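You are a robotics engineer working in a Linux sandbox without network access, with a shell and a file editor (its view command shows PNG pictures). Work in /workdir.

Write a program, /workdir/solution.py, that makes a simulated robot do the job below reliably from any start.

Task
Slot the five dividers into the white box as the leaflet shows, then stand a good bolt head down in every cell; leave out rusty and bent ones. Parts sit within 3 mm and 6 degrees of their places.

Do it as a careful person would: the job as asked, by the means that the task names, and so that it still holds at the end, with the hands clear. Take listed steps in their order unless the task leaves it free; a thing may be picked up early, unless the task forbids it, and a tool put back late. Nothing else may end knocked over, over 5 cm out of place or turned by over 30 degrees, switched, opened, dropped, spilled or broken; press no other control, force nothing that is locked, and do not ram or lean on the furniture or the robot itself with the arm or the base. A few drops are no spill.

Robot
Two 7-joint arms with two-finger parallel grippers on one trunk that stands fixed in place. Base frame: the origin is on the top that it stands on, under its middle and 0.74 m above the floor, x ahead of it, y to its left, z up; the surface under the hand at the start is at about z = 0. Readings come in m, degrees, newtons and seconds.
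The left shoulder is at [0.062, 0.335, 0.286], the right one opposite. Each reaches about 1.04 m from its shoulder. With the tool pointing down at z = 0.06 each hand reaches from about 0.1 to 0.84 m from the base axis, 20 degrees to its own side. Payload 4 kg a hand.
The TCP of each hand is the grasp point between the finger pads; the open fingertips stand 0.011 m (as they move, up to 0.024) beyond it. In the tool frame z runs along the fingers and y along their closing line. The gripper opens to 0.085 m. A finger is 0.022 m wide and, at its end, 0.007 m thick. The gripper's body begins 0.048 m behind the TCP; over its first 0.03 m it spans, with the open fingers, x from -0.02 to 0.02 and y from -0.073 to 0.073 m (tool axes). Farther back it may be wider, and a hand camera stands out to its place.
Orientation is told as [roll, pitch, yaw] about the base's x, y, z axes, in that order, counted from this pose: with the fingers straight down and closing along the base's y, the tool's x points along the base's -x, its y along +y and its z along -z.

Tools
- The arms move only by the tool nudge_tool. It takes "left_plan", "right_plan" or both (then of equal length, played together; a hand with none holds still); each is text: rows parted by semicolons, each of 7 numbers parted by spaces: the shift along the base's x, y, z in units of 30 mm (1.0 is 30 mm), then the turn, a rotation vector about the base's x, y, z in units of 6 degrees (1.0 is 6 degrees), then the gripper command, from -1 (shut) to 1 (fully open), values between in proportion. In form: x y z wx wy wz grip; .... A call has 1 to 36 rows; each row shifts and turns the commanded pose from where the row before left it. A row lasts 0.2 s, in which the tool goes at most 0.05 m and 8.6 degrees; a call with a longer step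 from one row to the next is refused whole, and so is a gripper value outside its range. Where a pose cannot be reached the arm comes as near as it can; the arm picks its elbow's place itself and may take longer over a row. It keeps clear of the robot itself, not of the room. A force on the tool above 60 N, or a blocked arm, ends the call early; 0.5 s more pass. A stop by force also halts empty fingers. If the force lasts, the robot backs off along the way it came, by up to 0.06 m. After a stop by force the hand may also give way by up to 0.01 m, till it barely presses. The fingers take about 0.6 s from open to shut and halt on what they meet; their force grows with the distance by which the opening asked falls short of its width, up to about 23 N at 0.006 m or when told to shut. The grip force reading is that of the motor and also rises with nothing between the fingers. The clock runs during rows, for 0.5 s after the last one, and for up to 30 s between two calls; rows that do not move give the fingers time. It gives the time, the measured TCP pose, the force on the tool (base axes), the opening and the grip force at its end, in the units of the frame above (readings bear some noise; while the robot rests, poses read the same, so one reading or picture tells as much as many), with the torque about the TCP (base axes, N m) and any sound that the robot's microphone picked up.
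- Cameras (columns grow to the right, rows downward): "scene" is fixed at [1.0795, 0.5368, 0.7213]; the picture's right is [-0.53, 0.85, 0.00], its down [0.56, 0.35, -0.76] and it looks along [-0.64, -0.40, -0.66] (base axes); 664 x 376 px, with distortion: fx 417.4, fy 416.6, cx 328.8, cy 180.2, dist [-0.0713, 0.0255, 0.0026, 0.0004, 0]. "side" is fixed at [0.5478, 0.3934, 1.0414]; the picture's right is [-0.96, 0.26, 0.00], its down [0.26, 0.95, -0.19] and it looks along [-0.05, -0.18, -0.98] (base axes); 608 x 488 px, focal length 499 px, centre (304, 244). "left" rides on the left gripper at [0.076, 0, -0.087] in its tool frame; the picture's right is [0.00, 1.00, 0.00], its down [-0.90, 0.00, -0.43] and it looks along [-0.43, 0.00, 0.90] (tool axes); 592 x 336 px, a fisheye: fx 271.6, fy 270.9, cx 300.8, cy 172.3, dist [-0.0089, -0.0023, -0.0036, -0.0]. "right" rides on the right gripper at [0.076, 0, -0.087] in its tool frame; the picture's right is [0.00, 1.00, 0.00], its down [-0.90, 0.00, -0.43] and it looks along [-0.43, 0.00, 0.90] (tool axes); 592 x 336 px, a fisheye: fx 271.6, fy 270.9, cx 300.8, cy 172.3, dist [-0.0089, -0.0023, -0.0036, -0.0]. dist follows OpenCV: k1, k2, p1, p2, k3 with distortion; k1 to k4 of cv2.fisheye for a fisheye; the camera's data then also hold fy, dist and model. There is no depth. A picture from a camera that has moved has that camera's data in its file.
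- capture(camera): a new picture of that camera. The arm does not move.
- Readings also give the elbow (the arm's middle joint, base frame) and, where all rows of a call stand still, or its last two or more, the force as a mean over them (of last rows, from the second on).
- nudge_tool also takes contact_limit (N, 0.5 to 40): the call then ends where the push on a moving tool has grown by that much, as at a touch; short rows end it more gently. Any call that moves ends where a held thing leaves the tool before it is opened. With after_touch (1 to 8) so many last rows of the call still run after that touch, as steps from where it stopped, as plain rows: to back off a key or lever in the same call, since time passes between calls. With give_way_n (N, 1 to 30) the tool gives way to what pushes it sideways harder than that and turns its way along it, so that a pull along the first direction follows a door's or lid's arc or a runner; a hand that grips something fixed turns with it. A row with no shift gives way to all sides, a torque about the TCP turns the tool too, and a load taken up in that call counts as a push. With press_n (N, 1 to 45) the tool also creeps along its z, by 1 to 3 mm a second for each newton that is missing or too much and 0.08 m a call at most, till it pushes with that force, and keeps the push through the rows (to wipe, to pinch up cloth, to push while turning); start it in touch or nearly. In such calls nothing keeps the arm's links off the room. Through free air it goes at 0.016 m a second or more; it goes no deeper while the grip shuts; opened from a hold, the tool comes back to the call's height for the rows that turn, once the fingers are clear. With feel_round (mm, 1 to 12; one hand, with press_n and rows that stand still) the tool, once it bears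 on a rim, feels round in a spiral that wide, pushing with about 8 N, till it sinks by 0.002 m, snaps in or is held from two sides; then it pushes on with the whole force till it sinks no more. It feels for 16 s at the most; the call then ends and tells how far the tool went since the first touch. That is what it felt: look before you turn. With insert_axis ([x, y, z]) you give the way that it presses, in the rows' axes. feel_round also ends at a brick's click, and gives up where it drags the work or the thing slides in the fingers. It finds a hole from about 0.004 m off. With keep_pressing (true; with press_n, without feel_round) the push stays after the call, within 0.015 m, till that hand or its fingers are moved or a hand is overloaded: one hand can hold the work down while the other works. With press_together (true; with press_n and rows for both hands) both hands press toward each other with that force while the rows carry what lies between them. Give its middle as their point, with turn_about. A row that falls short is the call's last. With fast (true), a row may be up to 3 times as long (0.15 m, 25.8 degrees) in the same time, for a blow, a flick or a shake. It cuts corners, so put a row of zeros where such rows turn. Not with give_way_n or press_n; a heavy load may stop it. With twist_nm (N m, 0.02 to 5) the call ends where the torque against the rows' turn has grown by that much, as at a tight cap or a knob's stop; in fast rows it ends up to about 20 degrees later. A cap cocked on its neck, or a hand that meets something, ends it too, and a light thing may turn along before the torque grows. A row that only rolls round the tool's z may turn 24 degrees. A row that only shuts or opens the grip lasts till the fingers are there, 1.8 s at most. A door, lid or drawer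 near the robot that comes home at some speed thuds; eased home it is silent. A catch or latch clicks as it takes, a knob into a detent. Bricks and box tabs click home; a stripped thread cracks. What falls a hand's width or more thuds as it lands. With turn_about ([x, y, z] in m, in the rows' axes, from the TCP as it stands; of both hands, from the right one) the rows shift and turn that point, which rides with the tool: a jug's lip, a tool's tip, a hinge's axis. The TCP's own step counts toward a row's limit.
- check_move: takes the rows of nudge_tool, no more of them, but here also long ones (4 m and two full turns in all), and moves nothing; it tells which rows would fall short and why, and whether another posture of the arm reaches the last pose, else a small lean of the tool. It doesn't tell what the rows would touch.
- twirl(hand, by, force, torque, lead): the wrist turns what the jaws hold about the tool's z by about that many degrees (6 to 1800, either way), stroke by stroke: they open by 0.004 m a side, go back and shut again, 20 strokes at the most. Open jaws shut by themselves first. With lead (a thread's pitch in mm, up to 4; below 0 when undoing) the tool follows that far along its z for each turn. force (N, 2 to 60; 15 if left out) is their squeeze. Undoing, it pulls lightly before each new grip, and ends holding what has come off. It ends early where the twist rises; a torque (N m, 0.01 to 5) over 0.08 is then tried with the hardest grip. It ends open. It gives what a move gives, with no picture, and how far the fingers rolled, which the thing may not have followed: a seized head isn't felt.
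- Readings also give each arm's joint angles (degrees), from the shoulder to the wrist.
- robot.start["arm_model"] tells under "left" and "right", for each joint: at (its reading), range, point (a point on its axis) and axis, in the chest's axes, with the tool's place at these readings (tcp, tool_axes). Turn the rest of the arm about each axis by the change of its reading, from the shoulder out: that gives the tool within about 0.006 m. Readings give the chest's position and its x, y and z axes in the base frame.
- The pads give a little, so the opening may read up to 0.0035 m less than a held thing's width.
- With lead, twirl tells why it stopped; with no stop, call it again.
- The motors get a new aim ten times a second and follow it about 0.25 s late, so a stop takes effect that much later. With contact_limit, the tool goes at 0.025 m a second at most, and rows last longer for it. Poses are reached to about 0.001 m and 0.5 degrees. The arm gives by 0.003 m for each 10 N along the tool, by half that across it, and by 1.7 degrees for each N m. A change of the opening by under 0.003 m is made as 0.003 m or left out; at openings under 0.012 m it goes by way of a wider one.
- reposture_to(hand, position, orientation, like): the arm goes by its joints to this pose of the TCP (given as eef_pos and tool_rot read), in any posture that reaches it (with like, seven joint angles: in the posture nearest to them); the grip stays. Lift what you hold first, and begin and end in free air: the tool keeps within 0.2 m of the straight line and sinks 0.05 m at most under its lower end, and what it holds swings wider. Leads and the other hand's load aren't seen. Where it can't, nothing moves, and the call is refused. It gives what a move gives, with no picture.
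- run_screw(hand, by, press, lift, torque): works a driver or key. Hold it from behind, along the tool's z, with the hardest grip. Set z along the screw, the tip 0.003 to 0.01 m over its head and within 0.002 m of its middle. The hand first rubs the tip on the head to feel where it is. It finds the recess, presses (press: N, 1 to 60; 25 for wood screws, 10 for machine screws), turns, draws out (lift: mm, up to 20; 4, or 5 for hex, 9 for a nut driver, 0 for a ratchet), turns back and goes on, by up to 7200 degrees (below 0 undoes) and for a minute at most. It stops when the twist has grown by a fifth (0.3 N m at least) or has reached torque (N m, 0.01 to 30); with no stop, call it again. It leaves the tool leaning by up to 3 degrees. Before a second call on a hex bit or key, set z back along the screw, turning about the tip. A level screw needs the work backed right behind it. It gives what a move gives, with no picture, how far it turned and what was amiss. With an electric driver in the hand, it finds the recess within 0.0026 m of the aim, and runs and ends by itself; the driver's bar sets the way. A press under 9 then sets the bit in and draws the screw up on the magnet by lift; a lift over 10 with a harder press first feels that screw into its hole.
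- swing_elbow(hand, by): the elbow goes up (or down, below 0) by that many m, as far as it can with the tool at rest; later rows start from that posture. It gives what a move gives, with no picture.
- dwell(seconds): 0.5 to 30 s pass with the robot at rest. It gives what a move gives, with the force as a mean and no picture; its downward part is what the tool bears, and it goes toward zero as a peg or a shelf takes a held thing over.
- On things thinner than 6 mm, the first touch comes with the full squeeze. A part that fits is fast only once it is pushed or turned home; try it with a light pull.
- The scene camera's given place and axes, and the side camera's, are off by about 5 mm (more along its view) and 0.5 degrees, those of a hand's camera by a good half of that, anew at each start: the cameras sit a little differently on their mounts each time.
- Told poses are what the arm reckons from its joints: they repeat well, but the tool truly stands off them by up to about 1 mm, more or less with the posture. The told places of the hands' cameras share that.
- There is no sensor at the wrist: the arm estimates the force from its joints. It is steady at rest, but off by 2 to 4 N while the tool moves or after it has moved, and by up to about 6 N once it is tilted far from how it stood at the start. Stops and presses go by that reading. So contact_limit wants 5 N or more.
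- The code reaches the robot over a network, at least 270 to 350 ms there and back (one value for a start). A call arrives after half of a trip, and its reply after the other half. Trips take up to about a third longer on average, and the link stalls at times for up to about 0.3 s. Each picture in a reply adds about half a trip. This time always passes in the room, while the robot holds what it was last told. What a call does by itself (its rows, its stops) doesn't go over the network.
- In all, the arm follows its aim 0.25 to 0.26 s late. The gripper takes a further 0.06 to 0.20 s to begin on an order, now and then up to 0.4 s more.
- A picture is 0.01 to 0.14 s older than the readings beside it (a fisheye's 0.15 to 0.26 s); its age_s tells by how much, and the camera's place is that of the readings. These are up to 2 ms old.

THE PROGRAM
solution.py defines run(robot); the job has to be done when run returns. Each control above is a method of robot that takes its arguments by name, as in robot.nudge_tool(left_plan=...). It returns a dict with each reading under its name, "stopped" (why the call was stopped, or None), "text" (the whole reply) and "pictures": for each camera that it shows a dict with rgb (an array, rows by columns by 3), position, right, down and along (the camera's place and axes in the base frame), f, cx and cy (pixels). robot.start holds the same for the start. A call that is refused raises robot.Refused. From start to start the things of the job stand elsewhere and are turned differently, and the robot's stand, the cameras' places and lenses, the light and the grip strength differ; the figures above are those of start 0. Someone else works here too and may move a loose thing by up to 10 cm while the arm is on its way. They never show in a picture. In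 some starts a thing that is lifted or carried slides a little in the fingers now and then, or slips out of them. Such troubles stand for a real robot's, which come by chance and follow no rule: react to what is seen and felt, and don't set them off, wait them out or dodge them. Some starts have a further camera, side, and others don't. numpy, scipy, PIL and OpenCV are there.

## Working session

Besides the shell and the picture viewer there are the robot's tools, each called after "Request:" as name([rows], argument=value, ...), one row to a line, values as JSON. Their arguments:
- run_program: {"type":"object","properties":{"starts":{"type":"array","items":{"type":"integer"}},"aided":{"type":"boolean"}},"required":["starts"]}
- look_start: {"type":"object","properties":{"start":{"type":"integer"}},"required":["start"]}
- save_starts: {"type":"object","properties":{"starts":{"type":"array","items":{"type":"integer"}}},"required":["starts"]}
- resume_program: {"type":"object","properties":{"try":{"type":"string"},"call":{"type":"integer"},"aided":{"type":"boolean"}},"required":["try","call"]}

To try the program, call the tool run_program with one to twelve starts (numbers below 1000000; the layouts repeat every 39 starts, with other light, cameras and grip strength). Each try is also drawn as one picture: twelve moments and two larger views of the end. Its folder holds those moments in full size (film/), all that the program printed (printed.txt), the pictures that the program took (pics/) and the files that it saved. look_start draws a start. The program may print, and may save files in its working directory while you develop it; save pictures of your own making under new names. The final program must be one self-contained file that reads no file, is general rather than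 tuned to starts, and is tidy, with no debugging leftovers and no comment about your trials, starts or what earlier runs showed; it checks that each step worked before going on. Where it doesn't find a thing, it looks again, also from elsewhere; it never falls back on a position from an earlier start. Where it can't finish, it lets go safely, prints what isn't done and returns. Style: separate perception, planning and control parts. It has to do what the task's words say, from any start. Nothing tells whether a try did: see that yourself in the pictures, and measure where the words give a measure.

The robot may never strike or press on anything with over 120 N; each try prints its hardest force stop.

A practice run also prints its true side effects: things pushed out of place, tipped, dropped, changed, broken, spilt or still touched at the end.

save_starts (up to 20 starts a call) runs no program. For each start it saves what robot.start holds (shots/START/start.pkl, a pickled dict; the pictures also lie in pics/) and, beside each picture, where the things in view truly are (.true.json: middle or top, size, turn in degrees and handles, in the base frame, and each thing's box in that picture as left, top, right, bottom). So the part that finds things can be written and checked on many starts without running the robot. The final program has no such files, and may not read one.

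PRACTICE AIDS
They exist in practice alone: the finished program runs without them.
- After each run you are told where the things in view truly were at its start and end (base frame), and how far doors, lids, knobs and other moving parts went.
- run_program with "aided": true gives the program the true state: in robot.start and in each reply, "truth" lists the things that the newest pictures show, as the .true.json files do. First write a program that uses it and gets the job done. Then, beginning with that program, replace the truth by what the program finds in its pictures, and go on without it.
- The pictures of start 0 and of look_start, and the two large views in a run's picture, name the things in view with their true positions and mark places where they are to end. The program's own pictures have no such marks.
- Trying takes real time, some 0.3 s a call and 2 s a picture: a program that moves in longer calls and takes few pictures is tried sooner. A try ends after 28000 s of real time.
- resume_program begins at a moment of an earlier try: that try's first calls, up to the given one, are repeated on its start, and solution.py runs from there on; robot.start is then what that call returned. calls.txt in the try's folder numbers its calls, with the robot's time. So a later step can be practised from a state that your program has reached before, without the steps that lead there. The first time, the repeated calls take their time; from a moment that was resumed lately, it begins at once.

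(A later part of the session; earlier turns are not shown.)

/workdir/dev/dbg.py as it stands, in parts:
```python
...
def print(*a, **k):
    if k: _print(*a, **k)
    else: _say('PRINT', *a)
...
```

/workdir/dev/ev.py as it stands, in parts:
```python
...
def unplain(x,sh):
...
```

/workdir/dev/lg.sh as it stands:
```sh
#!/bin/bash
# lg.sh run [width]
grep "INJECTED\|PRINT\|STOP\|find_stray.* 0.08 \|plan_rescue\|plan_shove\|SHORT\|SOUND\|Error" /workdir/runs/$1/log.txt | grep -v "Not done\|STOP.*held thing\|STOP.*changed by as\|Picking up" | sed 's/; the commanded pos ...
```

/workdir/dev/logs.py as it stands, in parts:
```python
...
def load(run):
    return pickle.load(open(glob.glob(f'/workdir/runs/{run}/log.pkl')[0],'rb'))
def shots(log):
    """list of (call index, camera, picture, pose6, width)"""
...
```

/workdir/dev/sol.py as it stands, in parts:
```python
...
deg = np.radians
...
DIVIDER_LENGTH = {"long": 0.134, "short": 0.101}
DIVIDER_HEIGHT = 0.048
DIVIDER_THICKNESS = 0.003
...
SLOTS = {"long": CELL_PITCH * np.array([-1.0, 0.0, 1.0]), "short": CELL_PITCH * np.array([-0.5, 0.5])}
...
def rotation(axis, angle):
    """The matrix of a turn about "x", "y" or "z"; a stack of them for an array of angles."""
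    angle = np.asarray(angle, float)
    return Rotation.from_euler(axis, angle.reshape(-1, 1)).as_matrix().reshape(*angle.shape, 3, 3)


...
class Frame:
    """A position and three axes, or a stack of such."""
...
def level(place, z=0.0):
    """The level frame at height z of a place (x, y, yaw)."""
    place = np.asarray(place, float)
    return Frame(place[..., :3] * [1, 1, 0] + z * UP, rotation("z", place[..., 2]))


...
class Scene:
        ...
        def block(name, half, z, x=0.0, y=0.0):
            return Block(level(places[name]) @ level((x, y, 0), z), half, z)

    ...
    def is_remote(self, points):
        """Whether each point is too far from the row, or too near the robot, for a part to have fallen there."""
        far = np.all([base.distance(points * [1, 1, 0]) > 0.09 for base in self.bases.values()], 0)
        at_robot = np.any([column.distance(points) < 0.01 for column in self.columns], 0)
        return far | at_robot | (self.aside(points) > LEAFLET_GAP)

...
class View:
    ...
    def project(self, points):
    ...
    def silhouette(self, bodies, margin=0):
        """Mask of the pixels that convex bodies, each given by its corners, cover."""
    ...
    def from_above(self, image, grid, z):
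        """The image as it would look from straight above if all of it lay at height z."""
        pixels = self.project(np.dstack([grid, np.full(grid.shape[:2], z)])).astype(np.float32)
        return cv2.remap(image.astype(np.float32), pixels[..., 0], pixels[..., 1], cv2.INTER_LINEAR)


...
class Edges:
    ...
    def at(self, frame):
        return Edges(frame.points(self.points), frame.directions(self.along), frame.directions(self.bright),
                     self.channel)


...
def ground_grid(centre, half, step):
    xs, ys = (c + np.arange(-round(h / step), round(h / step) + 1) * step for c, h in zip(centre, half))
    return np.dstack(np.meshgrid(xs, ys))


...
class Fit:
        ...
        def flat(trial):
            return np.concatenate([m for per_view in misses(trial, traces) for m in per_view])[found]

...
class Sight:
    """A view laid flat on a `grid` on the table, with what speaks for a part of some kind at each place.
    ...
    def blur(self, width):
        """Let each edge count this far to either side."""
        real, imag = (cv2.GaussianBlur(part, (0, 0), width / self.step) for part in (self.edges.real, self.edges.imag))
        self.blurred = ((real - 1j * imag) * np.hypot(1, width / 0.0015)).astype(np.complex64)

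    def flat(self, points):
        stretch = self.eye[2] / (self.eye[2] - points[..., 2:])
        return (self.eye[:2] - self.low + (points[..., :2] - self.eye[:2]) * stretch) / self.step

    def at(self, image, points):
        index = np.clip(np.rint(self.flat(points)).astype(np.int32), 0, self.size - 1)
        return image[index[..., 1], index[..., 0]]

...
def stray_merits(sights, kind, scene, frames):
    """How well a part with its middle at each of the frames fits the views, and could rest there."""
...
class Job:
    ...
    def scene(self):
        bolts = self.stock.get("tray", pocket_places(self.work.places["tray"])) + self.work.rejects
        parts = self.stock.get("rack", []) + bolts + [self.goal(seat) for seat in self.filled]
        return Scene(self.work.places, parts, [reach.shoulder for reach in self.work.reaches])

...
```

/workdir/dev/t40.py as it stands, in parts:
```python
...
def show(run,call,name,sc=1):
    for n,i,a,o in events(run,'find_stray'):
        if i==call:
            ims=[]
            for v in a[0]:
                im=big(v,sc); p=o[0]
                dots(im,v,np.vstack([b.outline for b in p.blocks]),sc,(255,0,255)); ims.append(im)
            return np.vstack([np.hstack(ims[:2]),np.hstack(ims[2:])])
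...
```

```bash
cd /workdir; cat src/p3b_stray.py; dev/lg.sh 025_start105 130 | grep -v "SHORT" | sed -n '1,200p' | awk 'NR<=14 || NR>60' | head -40
```

```text
# ======================================================================================
# Perception: a part that has fallen and lies anyhow
# ======================================================================================

def prism_edges(outline, low, high, step):
    """Points on the edges of a prism along z, as rows of: point, way along, normals of the two faces there."""
    corners = np.c_[outline, np.zeros(len(outline))]
    sides = np.roll(corners, -1, 0) - corners
    normals = np.cross(sides, UP) / np.linalg.norm(sides, axis=1, keepdims=True)
    rows = []
    for corner, side, normal, before in zip(corners, sides, normals, np.roll(normals, 1, 0)):
        for z, way, other in ((low, side, -UP), (high, side, UP), (low, (high - low) * UP, before)):
            length = np.linalg.norm(way)
            shares = (np.arange(round(length / step)) + 0.5) / max(round(length / step), 1)
            rows += [(corner + z * UP + share * way, way / length, normal, other) for share in shares]
    return np.array(rows)


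@cache
def wireframe(kind):
    """A part's `prism_edges`, and points well inside its outline, both counted from its middle."""
    half = HEIGHT[kind] / 2
    if kind == "bolt":
        neck, corners = HEAD_HEIGHT - half, np.multiply(HEAD_HALF, [(-1, -1), (1, -1), (1, 1), (-1, 1)])
        edges = np.vstack([prism_edges(circle(0, 0, 0, SHANK_RADIUS, 1, "", 12).points[:, :2], neck, half, 0.006),
                           prism_edges(corners, -half, neck, 0.005)])
        inside = np.vstack([combinations([0], [0], np.linspace(neck + 0.004, half - 0.004, 8)),
                            combinations((-0.009, 0, 0.009), [0], [neck - 0.004])])
    else:
        end, side = DIVIDER_LENGTH[kind] / 2, DIVIDER_THICKNESS / 2
        slot = [(side, half), (side, 0), (-side, 0), (-side, half)]
        outline = [(-end, half), (-end, -half), (end, -half), (end, half)]
        outline += [(x + dx, y) for x in SLOTS[kind][::-1] for dx, y in slot]
        edges = prism_edges(outline, -side, side, 0.011) @ rotation("x", np.pi / 2 * (-1 if kind == "long" else 1))
        inside = combinations(np.unique(SLOTS[kind][:, None] + [-0.0225, -0.0105, 0.0105, 0.0225]), [0],
                              np.linspace(0.007 - half, half - 0.007, 4))
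    return edges.astype(np.float32), inside.astype(np.float32)


def known_steel(view, scene):
    """Mask of the pixels that look like steel anyway: the white outside of the box, and the standing bolts,
    of which only the upper part shows between the dividers."""
    box, bodies = level(scene.places["box"], RIM_Z), []
    outside, opening = Block(box, RIM_OUTER, RIM_Z - NEST_Z), Block(box, np.subtract(RIM_INNER, 0.003), 0)
    for bolt in (part for part in scene.parts if part.kind == "bolt"):
        if outside.distance(bolt.middle) < -0.01:
            bodies.append(shank_points(bolt, 0.6 * BOLT_LENGTH))
        else:
            bodies += [shank_points(bolt, BOLT_LENGTH), bolt.blocks[1].corners]
    return view.silhouette(bodies, 3) | view.silhouette([outside.corners], 3) & ~view.silhouette([opening.corners])


class Sight:
    """A view laid flat on a `grid` on the table, with what speaks for a part of some kind at each place.
    An edge is a complex number with twice its angle, so that it does not matter which side is brighter.
    `fill` tells what may lie inside the part's outline, and `top` what may be one of its upward faces."""

    def __init__(self, view, kind, scene, grid):
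        self.eye, self.low = view.position.astype(np.float32), grid[0, 0].astype(np.float32)
        self.step, self.size = float(grid[0, 1, 0] - grid[0, 0, 0]), len(grid)
        self.seen = cv2.erode(view.from_above(view.clear, grid, 0), np.ones((5, 5))) > 0.99
        rgb = view.from_above(cv2.GaussianBlur(view.rgb, (0, 0), 0.6), grid, 0)
        red, green, blue = np.moveaxis(rgb, 2, 0)
        light, grey = 100 * np.log(rgb + 20), (blue + 5) / (red + 5)
        if kind == "bolt":
            steel = np.clip(np.min([(grey - 0.78) / 0.15, (1.3 - grey) / 0.15, (blue - 45) / 20], 0), -1, 1)
            known = view.from_above(known_steel(view, scene), grid, 0) > 0.3
            self.edges = self._edges(40 * steel[..., None]) * ~known
            self.fill, self.top = 0.5 * self.seen * np.minimum(steel, ~known), np.zeros_like(steel)
        else:
            tint = 12 * cv2.GaussianBlur(light[..., 0] - light[..., 1], (0, 0), 0.0012 / self.step)
            plain = self._edges(light)
            well_lit = (green > 120) & (view.from_above(view.overexposed, grid, 0) == 0)
            faint = self._edges(tint[..., None]) * cv2.erode(well_lit.astype(np.uint8), np.ones((7, 7)))
            self.images = [light[..., 1] - 310, 2 * (tint - np.median(tint)) + 128]
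            self.edges = self._unexplained(np.where(np.abs(faint) > np.abs(plain), faint, plain), scene)
            busy = np.maximum((grey - 0.72) / 0.1, 2 * cv2.blur(np.abs(self._unexplained(plain, scene)), (5, 5)))
            dull = np.maximum((130 - green) / 30, (grey - 0.7) / 0.1)
            self.fill = -0.4 * self.seen * np.clip(busy, 0, 1)
            self.top = -0.3 * self.seen * np.clip(cv2.erode(dull, np.ones((5, 5))), 0, 1)
        self.blur(0.002)

    def _edges(self, image):
        gx, gy = (cv2.Sobel(image, cv2.CV_32F, dx, 1 - dx).reshape(image.shape) for dx in (1, 0))
        edges = ((gy - 1j * gx) ** 2).mean(-1) / (8000 * self.step) ** 2
        return self.seen * edges / (np.abs(edges) + 6 ** 2)

    def _unexplained(self, edges, scene):
        """The edges without those that the known things account for."""
        known = np.zeros((*edges.shape, 2), np.float32)
        for block in scene.plates + scene.upright:
            corners = np.rint(self.flat(block.corners)).astype(int)
            for start, end in (corners[[i, i + k]] for i in range(8) for k in (1, 2, 4) if not i & k):
                way = complex(*(end - start))
                if abs(way) * self.step > 0.008:
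                    way = (way / abs(way)) ** 2
                    cv2.line(known, start, end, (way.real, way.imag), round(0.005 / self.step))
        return edges * (edges.real * known[..., 0] + edges.imag * known[..., 1] < 0.7 * np.abs(edges))

    def blur(self, width):
        """Let each edge count this far to either side."""
        real, imag = (cv2.GaussianBlur(part, (0, 0), width / self.step) for part in (self.edges.real, self.edges.imag))
        self.blurred = ((real - 1j * imag) * np.hypot(1, width / 0.0015)).astype(np.complex64)

    def flat(self, points):
        stretch = self.eye[2] / (self.eye[2] - points[..., 2:])
        return (self.eye[:2] - self.low + (points[..., :2] - self.eye[:2]) * stretch) / self.step

    def at(self, image, points):
        index = np.clip(np.rint(self.flat(points)).astype(np.int32), 0, self.size - 1)
        return image[index[..., 1], index[..., 0]]

    def support(self, points, ways):
        """How clearly an edge runs through each point in the given way (-1..1)."""
        way = ways[..., :2] + (points[..., :2] - self.eye[:2]) * ways[..., 2:] / (self.eye[2] - points[..., 2:])
        way = way[..., 0] + 1j * way[..., 1]
        return np.minimum((self.at(self.blurred, points) * way * way).real / (np.abs(way) ** 2 + 0.01), 1)

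    def rays(self):
        """The lines of sight to both ends of each long, straight edge."""
        images = np.clip(self.images, 0, 255).astype(np.uint8)
        ends = np.vstack([cv2.createLineSegmentDetector().detect(image)[0] for image in images]).reshape(-1, 2, 2)
        ends = ends[np.linalg.norm(ends[:, 1] - ends[:, 0], axis=1) * self.step > 0.022]
        return np.dstack([self.low + self.step * ends, np.zeros((len(ends), 2))]) - self.eye


def divider_guesses(sights, kind, centre, half, random, count=40000):
    """Random frames of a divider's middle that put one of its long edges on a line that two views agree on."""
    lines = []
    for (first, rays), (second, others) in permutations([(sight, sight.rays()) for sight in sights], 2):
        planes = np.cross(others[:, 0], others[:, 1])
        depths = planes @ (second.eye - first.eye) / (rays @ planes.T + 1e-12)
        ends = first.eye + np.einsum("ikj,ikc->ijkc", depths, rays).reshape(-1, 2, 3)
        lines.append(ends[(np.abs(ends - [*centre[:2], 0.061]) < [half + 0.03, half + 0.03, 0.064]).all((1, 2))])
    ends = np.vstack(lines)
    lengths = np.linalg.norm(ends[:, 1] - ends[:, 0], axis=1)
    ways = (ends[:, 1] - ends[:, 0]) / lengths[:, None]
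    points = ends[:, :1] + np.linspace(0.05, 0.95, 8)[:, None] * (ends[:, 1:] - ends[:, :1])
    support = np.sort([sight.support(points, ways[:, None]).mean(1) for sight in sights], 0)[1:].mean(0)
    weights = np.maximum(support, 0) ** 6 * lengths ** 2 * (lengths < DIVIDER_LENGTH[kind] + 0.015) + 1e-20
    chosen = random.choice(len(ends), count, p=weights / weights.sum())
    across = np.cross(ways[chosen], random.normal(size=(count, 3)))
    across /= np.linalg.norm(across, axis=1, keepdims=True)
    along = (DIVIDER_LENGTH[kind] - 0.005 - lengths[chosen]) / 2 * np.clip(random.uniform(-1.5, 1.5, count), -1, 1)
    middles = np.c_[along, np.zeros(count), random.choice([-0.5, 0.5], count) * DIVIDER_HEIGHT]
    axes = np.stack([ways[chosen], across, np.cross(ways[chosen], across)], -1)
    return Frame(ends[chosen].mean(1), axes) @ Frame(middles, np.eye(3))


def bolt_guesses(sights, centre, half, random, count=20000):
    """Random frames of a bolt's middle at points that look like steel from all sides."""
    points = random.uniform([*centre[:2] - half, 0.003], [*centre[:2] + half, 0.1], (50 * count, 3))
    weights = np.maximum(np.mean([sight.at(sight.fill, points) for sight in sights], 0, float), 0) ** 4 + 1e-12
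    chosen = random.choice(len(points), count, p=weights / weights.sum())
    return Frame(points[chosen], Rotation.random(count, random).as_matrix())


def stray_merits(sights, kind, scene, frames):
    """How well a part with its middle at each of the frames fits the views, and could rest there."""
    frames = Frame(frames.origin.astype(np.float32), frames.axes.astype(np.float32))
    edges, inside = wireframe(kind)
    local, ways, first, second = np.moveaxis(edges, 1, 0)
    points, ways, inside = (frames.points(local), frames.directions(ways), frames.points(inside))
    first_up, second_up = (frames.axes[:, 2] @ normals.T > 0.7 for normals in (first, second))

    def mean_where(chosen, values):
        return np.bincount(np.nonzero(chosen)[0], values, len(chosen)) / np.maximum(chosen.sum(1), 1)

    outline, weights, colour = 0.0, 0.0, 0.0
    for sight in sights:
        eye = np.einsum("fij,fi->fj", frames.axes, sight.eye - frames.origin)
        shows = (eye @ first.T > (local * first).sum(1)) != (eye @ second.T > (local * second).sum(1))
        face_on = 1.0
        if kind != "bolt":
            shows |= first_up
            face_on = np.clip(4 * np.abs(eye[:, 1]) / np.linalg.norm(eye, axis=1) - 0.6, 0, 1)
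        outline = outline + (0.7 + face_on) * mean_where(shows, sight.support(points[shows], ways[shows]))
        weights = weights + 0.7 + face_on
        colour = colour + face_on * sight.at(sight.fill, inside).mean(1)
        colour = colour + mean_where(first_up | second_up, sight.at(sight.top, points[first_up | second_up]))
    lowest, highest = scene.ground(points)
    sunk = np.clip((lowest - points[..., 2] - 0.002) / 0.004, 0, 1).mean(1)
    gaps = (points[..., 2] - highest).min(1)
    if kind != "bolt":
        gaps = np.where(highest.any(1), gaps, frames.origin[:, 2])
    afloat = np.clip((gaps - 0.003) / 0.015, 0, 1)
    return outline / weights + colour / len(sights) - sunk - 0.3 * afloat - scene.is_remote(frames.origin)


def flat_on_table(middle):
    """The frame of a divider's middle, turned and lowered till one of its faces lies on the table."""
    face_up = Frame(np.zeros(3), rotation("x", np.copysign(np.pi / 2, middle.axes[2, 1])))
    return level((*middle.origin[:2], middle.yaw), DIVIDER_THICKNESS / 2) @ face_up


def find_stray(views, kind, scene, centre, half, step):
    """The pose, in a square round `centre`, in which a part fits the views best, and its merit.
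    Random guesses are bred, the best of each round having ever closer offspring."""
    sights = [Sight(view, kind, scene, ground_grid(centre[:2], (half + 0.13,) * 2, step)) for view in views]
    random, brood = np.random.default_rng(0), 3000
    if kind == "bolt":
        frames, spread = bolt_guesses(sights, centre, half, random), (0.3, 0.3, 0.7)
    else:
        frames, spread = divider_guesses(sights, kind, centre, half, random), (0.3, 0.1, 0.1)
    flips = Rotation.from_rotvec(np.pi * np.vstack([np.zeros((9, 3)), np.eye(3)])).as_matrix()
    for size, parents in zip(np.geomspace(1, 0.03, 15), np.geomspace(600, 8, 15).astype(int)):
        for sight in sights:
            sight.blur(0.0006 + 0.0014 * size)
        merits = np.concatenate([stray_merits(sights, kind, scene, frames[first:first + brood])
                                 for first in range(0, len(frames.origin), brood)])
        change = size * random.normal(size=(brood, 6)) * random.uniform(0.2, 1, (brood, 1))
        turns = Rotation.from_rotvec(change[:, 3:] * spread).as_matrix() @ random.choice(flips, brood)
        change[:parents], turns[:parents] = 0, np.eye(3)
        frames = frames[np.resize(np.argsort(-merits)[:parents], brood)] @ Frame(0.008 * change[:, :3], turns)
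    middle = frames[0] if kind == "bolt" or frames[0].origin[2] > 0.004 else flat_on_table(frames[0])
    return Part(kind, middle @ level((0, 0, 0), HEIGHT[kind] / 2)), float(merits.max())


[40] INJECTED [711.9 120.2 153.6 0.2 9.3 175.51]
[40] Trouble: injected drop
[51] Looking again for the rack.
[72] Looking again for the rack.
[81] Looking again for the rack.
[90] Looking again for the rack.
[95] Trouble: the rack is not to be found
[102] Looking again for the rack.
[123] Looking again for the rack.
[165] find_stray long 0.08 merit 0.46 [742. 79. 14.] tilt 127 
[165] plan_rescue None
[165] plan_shove [[666, 120, 37, 0, 0, -51.0], [688, 93, 37, 0, 0, -51.0]]
[168] Trouble: no hand got to a fallen part, so it was pushed along
[220] find_stray long 0.08 merit 0.09 [635. 289. 29.] tilt 160 
```

```bash
cd /workdir/dev; grep -n "find_stray" ../runs/025_start105/log.txt | sed -n 4,16p | cut -c1-120; cat > t93.py <<'E'
import pickle,sys,numpy as np,cv2
from ev import *
run='025_start105'; L=load(run); sh={s[0]:s for s in shots(L)}
rows=[]
true=S.level((0.754,0.054,np.radians(173)),0.0015)
E=[e for e in pickle.load(open(f'/workdir/runs/{run}/ev.pkl','rb')) if e[0]=='find_stray' and 200<e[1]<330 and e[2][4]>0.1 and e[2][3][0]>0.65]
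done=set()
for n,i,args,o in E:
    key=args[0][0][1]
    if key in done: continue
    done.add(key)
    views=unplain(args[0],sh); scene=unplain(args[2],sh); row=[]
    sights=[S.Sight(v,'long',scene,S.ground_grid(args[3][:2],(0.33,)*2,0.001)) for v in views]
    rnd=np.random.default_rng(0); N=6000
    fr=S.level(np.c_[0.754+rnd.normal(size=N)*0.002,0.054+rnd.normal(size=N)*0.002,np.radians(173+rnd.normal(size=N)*1.5+180*rnd.integers(0,2,N))],0.0015)@S.Frame(np.zeros(3),S.rotation('x',np.pi/2))
    for s in sights: s.blur(0.0007)
    m=S.stray_merits(sights,'long',scene,fr); print(i,key,'found',o[1],'true merit',m.max(),fr.origin[m.argmax()]*1e3,'remote',scene.is_remote(true.origin),[ (float(s.at(s.seen,true.origin))) for s in sights])
    for v in views:
        c=v.project(true.origin[None])[0]; M=np.array([[2,0,165-2*c[0]],[0,2,140-2*c[1]]])
        row.append(cv2.warpAffine(np.clip(v.rgb,0,255).astype(np.uint8),M,(330,280),flags=cv2.INTER_CUBIC))
    rows.append(np.hstack(row))
cv2.imwrite('/workdir/view/a.png',np.vstack(rows[:2])[...,::-1])
E
python t93.py
```

```text
60:[165]   find_stray long 0.08 merit 0.46 [742.  79.  14.] tilt 127 
72:[212]   find_stray long 0.2 merit 0.13 [747. 118.  76.] tilt 124 
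73:[212]   find_stray long 0.2 merit 0.13 [505. 289.  52.] tilt 142 
74:[212]   find_stray long 0.2 merit 0.1 [123. 232.  62.] tilt 56 
75:[220]   find_stray long 0.08 merit 0.09 [635. 289.  29.] tilt 160 
76:[220]   find_stray long 0.2 merit 0.2 [601. 345.  44.] tilt 121 
77:[220]   find_stray long 0.2 merit 0.14 [402. 281.  61.] tilt 16 
78:[220]   find_stray long 0.2 merit 0.12 [445. 332.  17.] tilt 135 
79:[228]   find_stray long 0.08 merit 0.12 [658. 308.  56.] tilt 47 
80:[228]   find_stray long 0.2 merit 0.13 [747. 118.  76.] tilt 124 
81:[228]   find_stray long 0.2 merit 0.14 [402. 282.  60.] tilt 16 
82:[228]   find_stray long 0.2 merit 0.13 [111. 250.  48.] tilt 57 
83:[237]   find_stray long 0.08 merit 0.2 [441. 163.  70.] tilt 118 
212 189 found 0.12796995988965668 true merit 0.10841093380578964 [755.5  51.5   1.5] remote False [1.0, 1.0, 1.0, 1.0]
294 271 found 0.10075615762709522 true merit 0.11655602734180376 [753.2  52.1   1.5] remote False [1.0, 1.0, 1.0, 1.0]
```

View /workdir/view/a.png

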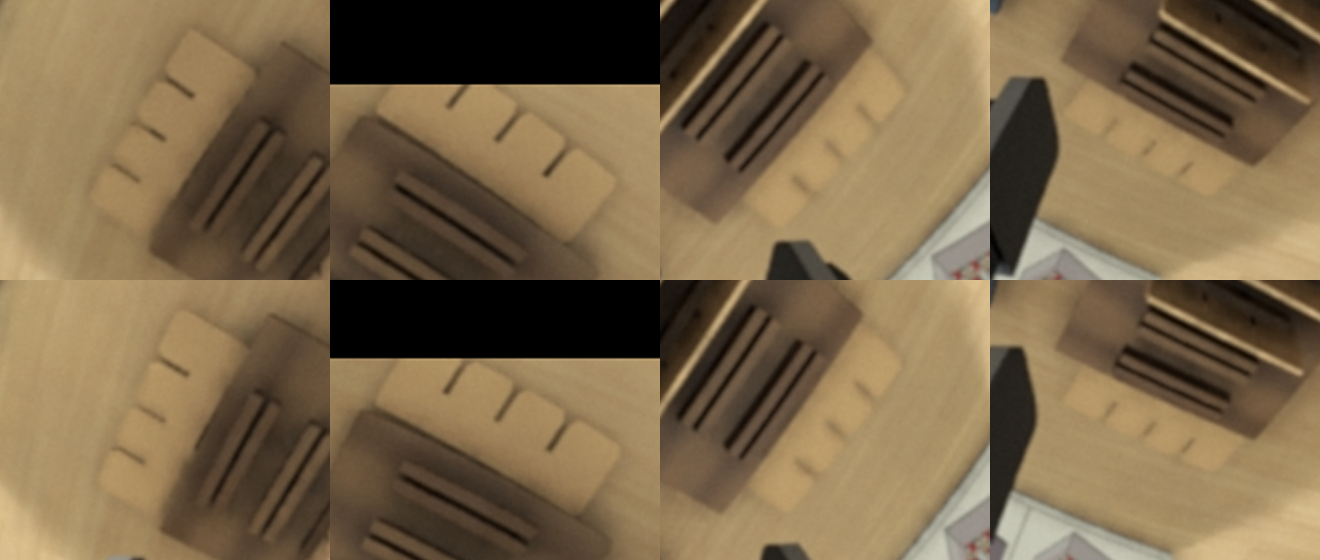

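```bash
cd /workdir/dev; sed -n 1,95p ../src/p1_view.py | grep -v "^$"; grep -n "def ground_grid" -A8 ../src/*.py; grep -n "def find_roughly" -A32 ../src/p2_fit.py
```

```text
# ======================================================================================
# Perception: pictures
# ======================================================================================
@dataclass
class Calibration:
    """A camera's error on its mount in its own axes (shift, turn), and the gains that take out its colour cast."""
    mount: tuple = (0.0,) * 6
    gains: tuple = (1.0,) * 3
class View:
    """One picture and its camera. `tool` and `opening` tell of the hand that the camera rides on, if it does."""
    def __init__(self, picture, calibration=None, tool=None, opening=FULL_OPENING):
        calibration = calibration or Calibration()
        self.rgb = picture["rgb"] * np.array(calibration.gains, np.float32)
        self.overexposed = picture["rgb"].max(2) > 240
        self.focal = np.array([picture["f"], picture.get("fy", picture["f"])])
        self.centre = np.array([picture["cx"], picture["cy"]])
        self.fisheye = picture.get("model") == "fisheye"
        self.dist = np.array(picture.get("dist", np.zeros(5)), float)
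        self.told_position = np.array(picture["position"], float) if tool is None else tool.points(CAMERA_AT)
        u, _, vt = np.linalg.svd(np.array([picture[k] for k in ("right", "down", "along")], float).T)
        self.told_axes = u @ vt
        self.tool, self.opening = tool, opening
        self.remount(calibration.mount)
        red, green, blue = np.moveaxis(self.rgb, 2, 0)
        self.channels = {
            "blue": blue,
            "log blue": 100 * np.log(blue + 20),
            "log warm": 100 * np.log((red + green) / 2 + 20),
            "steel": blue - 0.55 * red,
        }
        self.clear = self._clear_pixels()
    def remount(self, mount):
        self.position = self.told_position + self.told_axes @ mount[:3]
        self.axes = self.told_axes @ Rotation.from_rotvec(mount[3:]).as_matrix()
    def project(self, points):
        q = (np.asarray(points, float) - self.position) @ self.axes
        x, y, z, k = q[..., 0], q[..., 1], q[..., 2], self.dist
        if self.fisheye:
            r = np.hypot(x, y) + 1e-12
            t = np.minimum(np.arctan2(r, z), 1.5)
            gain = t * np.polyval([k[3], k[2], k[1], k[0], 1.0], t * t) / r
            u, v = x * gain, y * gain
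        else:
            x, y = (np.clip(a / np.maximum(z, 1e-6), -1.5, 1.5) for a in (x, y))
            r2 = x * x + y * y
            gain = np.polyval([k[4], k[1], k[0], 1.0], r2)
            u = x * gain + 2 * k[2] * x * y + k[3] * (r2 + 2 * x * x)
            v = y * gain + 2 * k[3] * x * y + k[2] * (r2 + 2 * y * y)
        return np.stack([u, v], -1) * self.focal + self.centre
    def silhouette(self, bodies, margin=0):
        """Mask of the pixels that convex bodies, each given by its corners, cover."""
        mask = np.zeros(self.rgb.shape[:2], np.uint8)
        for body in bodies:
            hull = cv2.convexHull(np.round(self.project(body) * 16).astype(np.int32))
            cv2.fillConvexPoly(mask, hull, 1, shift=4)
        if margin:
            mask = cv2.dilate(mask, cv2.getStructuringElement(cv2.MORPH_ELLIPSE, (2 * margin + 1,) * 2))
        return mask > 0
    def _clear_pixels(self):
        """Pixels that show the room: neither the black round a fisheye's disc nor the own fingers."""
        rows, cols = self.rgb.shape[:2]
        clear = np.zeros((rows, cols), bool)
        clear[2:-2, 2:-2] = True
        if self.fisheye:
            v, u = np.mgrid[:rows, :cols]
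            clear &= np.hypot(u - self.centre[0], v - self.centre[1]) < 0.485 * cols
        if self.tool is not None:
            clear &= ~self.silhouette([self.tool.points(body) for body in hand_bodies(self.opening)], 3)
        return clear
    def sample(self, image, pixels):
        return map_coordinates(image, [pixels[..., 1], pixels[..., 0]], order=1, cval=0.0, output=float)
    def sees(self, points, clear=None):
        clear = self.clear if clear is None else clear
        return self.sample(clear.astype(np.float32), self.project(points)) > 0.99
    def colours(self, points):
        pixels = self.project(points)
        return np.stack([self.sample(self.rgb[..., c], pixels) for c in range(3)], -1)
    def from_above(self, image, grid, z):
        """The image as it would look from straight above if all of it lay at height z."""
        pixels = self.project(np.dstack([grid, np.full(grid.shape[:2], z)])).astype(np.float32)
        return cv2.remap(image.astype(np.float32), pixels[..., 0], pixels[..., 1], cv2.INTER_LINEAR)
../src/p1_view.py:160:def ground_grid(centre, half, step):
../src/p1_view.py-161-    xs, ys = (c + np.arange(-round(h / step), round(h / step) + 1) * step for c, h in zip(centre, half))
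../src/p1_view.py-162-    return np.dstack(np.meshgrid(xs, ys))
../src/p1_view.py-163-
../src/p1_view.py-164-
../src/p1_view.py-165-DIRECTIONS = 24
../src/p1_view.py-166-CROSS = cv2.getStructuringElement(cv2.MORPH_CROSS, (3, 3))
../src/p1_view.py-167-
../src/p1_view.py-168-
```

```bash
cd /workdir/dev; cat > flat.py <<'E'
import numpy as np, cv2
from sol import *
def table_detail(views, scene, grid):
    """The bare table from above, as the mean of the views: how much darker, and how much redder, each spot is than its surroundings."""
    step = grid[0, 1, 0] - grid[0, 0, 0]
    bodies = [block.corners for block in scene.plates + scene.upright]
    total, count = 0.0, 0.0
    for view in views:
        red, green, blue = np.moveaxis(np.log(view.from_above(view.rgb, grid, DIVIDER_THICKNESS) + 20), 2, 0)
        bare = (view.from_above(view.clear & ~view.silhouette(bodies, 2), grid, DIVIDER_THICKNESS) > 0.99)
        bare = (bare & (red - blue > WOOD)).astype(np.float32)
        layers = []
        for image, width in ((green, P['w1']), (red - green, P['w2'])):
            around = cv2.GaussianBlur(bare * image, (0, 0), width / step) / (cv2.GaussianBlur(bare, (0, 0), width / step) + 1e-6)
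            layers.append(bare * (image - around))
        total, count = total + np.dstack(layers), count + bare
    return total / np.maximum(count, 2)[..., None]
WOOD=0.2
P=dict(w1=0.004,w2=0.008,rim=0.35,tint=0.3,floor=0.012,gain=6)
def flat_pattern(kind, step, yaw):
    grid = ground_grid((0, 0), (0.08, 0.08), step)
    x, y = np.moveaxis(grid @ rotation("z", yaw)[:2, :2], 2, 0)
    out = np.maximum(np.abs(x) - DIVIDER_LENGTH[kind] / 2, np.abs(y) - DIVIDER_HEIGHT / 2)
    slots = np.hypot(np.abs(x[..., None] - SLOTS[kind]).min(2), np.maximum(0.0015 - y, 0))
    dark = np.exp(-(slots / 0.002) ** 2) * (out < 0) + P['rim'] * np.exp(-((out - 0.001) / 0.002) ** 2)
    red = ((out < 0) & (slots > 0.0015)).astype(float)
    layers = [cv2.GaussianBlur(dark, (0, 0), P['w1'] / step) - dark, P['tint'] * (red - cv2.GaussianBlur(red, (0, 0), P['w2'] / step))]
    return np.dstack(layers).astype(np.float32), (out < 0.006).astype(np.float32)
def find_flat(views, kind, scene, centre, half, step, show=None):
    grid = ground_grid(centre[:2], (half + 0.08,) * 2, step)
    detail = (table_detail(views, scene, grid) * [1, P['gain']]).astype(np.float32)
    power = (detail ** 2).sum(2) + P['floor'] ** 2
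    best = (-1,)
    for yaw in deg(np.arange(0, 360, 3)):
        pattern, area = flat_pattern(kind, step, yaw)
        scores = cv2.matchTemplate(detail, pattern, cv2.TM_CCORR) / np.sqrt(cv2.matchTemplate(power, area, cv2.TM_CCORR) * (pattern ** 2).sum())
        _, score, _, (i, j) = cv2.minMaxLoc(scores)
        best = max(best, (score, *grid[j + len(area) // 2, i + len(area) // 2], yaw))
    if show is not None: show.append(detail)
    return best
E
cat > t94.py <<'E'
"""cut out the divider searches (views as shots) into small files"""
import pickle,glob,os,numpy as np
from ev import *
os.makedirs('flatcases',exist_ok=True); N=0
for f in sorted(glob.glob('/workdir/runs/0[12]*/ev.pkl')):
    r=f.split('/')[-2]
    if r[:3] not in('012','013','014','015','016','017','018','019','023','024','025'): continue
    E=[e for e in pickle.load(open(f,'rb')) if e[0]=='find_stray' and e[2][1]!='bolt']
    if not E: continue
    try: sh={s[0]:s for s in shots(load(r))}
    except Exception: continue
    done=set(); keep=[]
    for n,i,a,o in E:
        key=a[0][0][1]
        if key in done or any(v[1] not in sh for v in a[0]): continue
        done.add(key); keep.append((i,a,o))
    ontable=[o[0][2] for i,a,o in keep if a[4]<0.1 and o[1]>0.2 and abs(o[0][3][2,2])<0.35 and o[0][2][2]<0.008]
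    if r=='025_start105': ontable=[np.array([0.754,0.054,0])]
    sel=[k for k in keep if any(np.abs(k[1][3][:2]-p[:2]).max()<k[1][4] for p in ontable)]
    sel=sel[::max(1,len(sel)//10)]+[k for k in keep[::max(1,len(keep)//4)] if not any(k is s for s in sel)]
    for i,a,o in sel:
        pickle.dump(({v[1]:sh[v[1]] for v in a[0]},a,o),open(f'flatcases/{r}_{a[0][0][1]:04d}.pkl','wb')); N+=1
    print(r,len(keep),len(sel),[np.round(p[:2]*1e3).tolist() for p in ontable][:6])
print(N)
E
python t94.py
```

```text
012_start24 8 4 []
012_start27 4 4 []
014_start35 4 4 []
015_start0 4 4 []
015_start3 4 4 []
016_start5 39 5 []
017_start5 8 8 [[691.0, 314.0], [661.0, 313.0]]
018_start42 81 15 [[636.0, 294.0], [681.0, 315.0], [531.0, 296.0], [652.0, 309.0], [530.0, 296.0], [528.0, 297.0]]
018_start50 17 5 []
019_start52 44 4 []
023_start52 13 5 []
024_start112 4 4 []
024_start120 8 4 []
024_start141 4 4 []
024_start159 4 4 []
025_start100 50 5 []
025_start101 84 4 []
025_start103 8 4 []
025_start104 4 4 []
025_start105 55 16 [[754.0, 54.0]]
025_start106 4 4 []
025_start107 49 14 [[615.0, 246.0], [615.0, 247.0], [616.0, 267.0]]
025_start108 97 15 [[669.0, -168.0], [669.0, -168.0], [669.0, -169.0], [669.0, -168.0], [668.0, -168.0]]
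025_start109 61 5 []
149
```

```bash
cd /workdir/dev; cat > t95.py <<'E'
import pickle,glob,sys,time,numpy as np,cv2
from ev import *
import flat
cv2.setNumThreads(1)
exec(sys.argv[3] if len(sys.argv)>3 else '')
for f in sorted(glob.glob('flatcases/*.pkl'))[int(sys.argv[1])::int(sys.argv[2])]:
    sh,a,o=pickle.load(open(f,'rb')); views=unplain(a[0],sh); scene=unplain(a[2],sh); t=time.time()
    b=flat.find_flat(views,a[1],scene,a[3],a[4],0.0012)
    p=unplain(o[0],sh)
    print(f[10:-4],a[1],a[4],'flat %.2f %.0f %.0f %.0f'%(b[0],b[1]*1e3,b[2]*1e3,np.degrees(b[3])),'rem',int(scene.is_remote(np.r_[b[1:3],0])),'| old %.2f'%o[1],(p.middle*1e3).round(),'%.1fs'%(time.time()-t),flush=True)
E
(OMP_NUM_THREADS=1 python t95.py 0 2 > /tmp/f0 & OMP_NUM_THREADS=1 python t95.py 1 2 > /tmp/f1; wait); cat /tmp/f0 /tmp/f1 | sort > /tmp/f; awk '$5>0.3' /tmp/f; echo; awk '$5<=0.3{print $5}' /tmp/f | sort -r | head -20 | tr '\n' ' '; grep "start105\|start107" /tmp/f | awk '$5<=0.3'
```

```text
016_start5_0079 short 0.2 flat 0.66 691 290 180 rem 0 | old 0.13 [734. 258.  42.] 1.4s
016_start5_0338 short 0.2 flat 0.64 692 288 180 rem 0 | old 0.11 [711. 231.  63.] 1.4s
016_start5_0583 short 0.2 flat 0.63 692 289 180 rem 0 | old 0.13 [721. 152.  62.] 1.4s
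017_start5_0079 short 0.2 flat 0.67 691 290 180 rem 0 | old 0.34 [691. 289.   5.] 1.4s
017_start5_0087 short 0.2 flat 0.64 692 288 180 rem 0 | old 0.31 [690. 289.   2.] 1.4s
017_start5_0104 short 0.08 flat 0.70 691 290 177 rem 0 | old 0.38 [691. 290.   2.] 0.9s
017_start5_0134 short 0.2 flat 0.68 661 289 180 rem 0 | old 0.38 [661. 289.   4.] 1.5s
017_start5_0143 short 0.2 flat 0.66 662 288 180 rem 0 | old 0.34 [660. 289.   2.] 1.4s
017_start5_0159 short 0.08 flat 0.72 661 289 180 rem 0 | old 0.40 [661. 289.   2.] 0.8s
018_start42_0372 short 0.2 flat 0.48 538 319 342 rem 0 | old 0.58 [640. 271.   8.] 1.4s
018_start42_0389 short 0.2 flat 0.31 157 353 183 rem 1 | old 0.17 [249.  46.  19.] 1.4s
018_start42_0446 short 0.2 flat 0.54 685 290 192 rem 0 | old 0.17 [423.  26.  27.] 1.4s
018_start42_0510 short 0.2 flat 0.56 656 285 192 rem 0 | old 0.33 [657. 286.   2.] 1.4s
018_start42_0616 short 0.08 flat 0.53 537 320 339 rem 0 | old 0.39 [537. 319.   4.] 0.9s
018_start42_0714 short 0.2 flat 0.42 537 319 342 rem 0 | old 0.25 [415.  49.  25.] 1.4s
018_start42_0834 short 0.2 flat 0.52 536 319 339 rem 0 | old 0.30 [539. 319.   2.] 1.4s
018_start42_0938 short 0.2 flat 0.51 537 319 342 rem 0 | old 0.18 [539.  20.  35.] 1.4s
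018_start42_1056 short 0.2 flat 0.50 537 319 342 rem 0 | old 0.20 [539.  20.  36.] 1.3s
018_start42_1138 short 0.08 flat 0.43 537 319 342 rem 0 | old 0.40 [537. 319.   2.] 0.9s
018_start42_1235 short 0.2 flat 0.55 556 309 339 rem 0 | old 0.33 [556. 312.   2.] 1.4s
024_start159_0117 short 0.2 flat 0.31 322 352 180 rem 1 | old 0.16 [535.  18.   2.] 1.5s
025_start105_0134 long 0.2 flat 0.40 743 81 174 rem 0 | old 0.40 [742.  79.  14.] 1.5s
025_start105_0159 long 0.08 flat 0.45 742 82 174 rem 0 | old 0.46 [742.  79.  14.] 0.8s
025_start105_0189 long 0.2 flat 0.55 753 52 174 rem 0 | old 0.13 [747. 118.  76.] 1.4s
025_start105_0271 long 0.2 flat 0.55 753 53 174 rem 0 | old 0.10 [739. 120.  77.] 1.3s
025_start105_0336 long 0.2 flat 0.54 753 53 174 rem 0 | old 0.20 [818. 310.  46.] 1.4s
025_start105_0430 long 0.2 flat 0.55 753 53 174 rem 0 | old 0.12 [752. 118.  68.] 1.3s
025_start105_0513 long 0.2 flat 0.55 753 53 174 rem 0 | old 0.11 [767. 147.  65.] 1.3s
025_start105_0562 long 0.2 flat 0.55 753 52 174 rem 0 | old 0.12 [750. 125.  51.] 1.4s
025_start105_0612 long 0.2 flat 0.55 753 53 174 rem 0 | old 0.09 [768. 116.  55.] 1.3s
025_start105_0676 long 0.2 flat 0.55 753 53 174 rem 0 | old 0.12 [897. 189.  26.] 1.4s
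025_start105_0787 long 0.2 flat 0.38 754 54 174 rem 0 | old 0.19 [716. 123.  73.] 1.4s
025_start105_0812 long 0.08 flat 0.57 752 53 174 rem 0 | old 0.09 [753.  92.  54.] 0.9s
025_start107_0164 short 0.2 flat 0.52 629 187 267 rem 0 | old 0.39 [628. 188.   8.] 1.4s
025_start107_0189 short 0.08 flat 0.54 628 187 267 rem 0 | old 0.25 [628. 188.   7.] 0.8s
025_start107_0272 short 0.2 flat 0.45 629 188 264 rem 0 | old 0.26 [626. 189.  22.] 1.4s
025_start107_0359 short 0.2 flat 0.52 629 187 267 rem 0 | old 0.40 [628. 188.   8.] 1.4s
025_start107_0385 short 0.08 flat 0.51 629 188 264 rem 0 | old 0.30 [628. 187.   7.] 0.9s
025_start107_0425 short 0.2 flat 0.50 638 245 267 rem 0 | old 0.13 [579. 295.  48.] 1.4s
025_start107_0508 short 0.2 flat 0.47 638 245 267 rem 0 | old 0.13 [692. 308.  42.] 1.4s
025_start107_0592 short 0.2 flat 0.48 638 245 267 rem 0 | old 0.11 [675. 300.  45.] 1.4s
025_start107_0674 short 0.2 flat 0.47 637 245 267 rem 0 | old 0.13 [529. 294.  50.] 1.4s
025_start107_0730 short 0.2 flat 0.54 639 265 270 rem 0 | old 0.14 [576. 293.  50.] 1.4s
025_start108_1088 short 0.2 flat 0.49 645 -173 102 rem 0 | old 0.47 [533.  55.  64.] 1.4s
025_start108_1191 short 0.2 flat 0.47 644 -173 102 rem 0 | old 0.75 [ 483. -102.   26.] 1.4s
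025_start108_1275 short 0.2 flat 0.48 645 -174 99 rem 0 | old 0.81 [ 494. -167.   26.] 1.3s
025_start108_1362 short 0.2 flat 0.47 645 -173 99 rem 0 | old 0.74 [ 470. -117.   26.] 1.4s
025_start108_1462 short 0.2 flat 0.46 643 -173 102 rem 0 | old 0.82 [ 494. -167.   26.] 1.4s
025_start108_1654 short 0.2 flat 0.47 645 -174 99 rem 0 | old 0.27 [ 645. -174.    2.] 1.4s

0.30 0.30 0.30 0.30 0.30 0.29 0.29 0.29 0.29 0.28 0.28 0.28 0.28 0.27 0.27 0.27 0.27 0.27 0.27 0.26 025_start105_0288 long 0.2 flat 0.24 172 355 0 rem 1 | old 0.13 [333. 284.  59.] 1.4s
025_start105_0456 long 0.08 flat 0.22 259 361 180 rem 1 | old 0.13 [200. 293.  54.] 0.8s
025_start105_0637 long 0.08 flat 0.25 489 -36 354 rem 1 | old 0.15 [457. 195.  83.] 0.9s
025_start105_0820 long 0.08 flat 0.20 552 119 180 rem 0 | old 0.09 [744. 147. 116.] 0.9s
025_start107_0066 long 0.2 flat 0.19 857 358 180 rem 1 | old 0.28 [663. 122.  40.] 1.4s
025_start107_0451 short 0.08 flat 0.22 322 355 180 rem 1 | old 0.05 [223. 300.  55.] 0.9s
025_start107_0601 short 0.2 flat 0.29 158 354 180 rem 1 | old 0.15 [229. 296.  48.] 1.4s
025_start107_0748 short 0.08 flat 0.20 550 222 180 rem 0 | old 0.28 [640. 266.   2.] 0.8s
```

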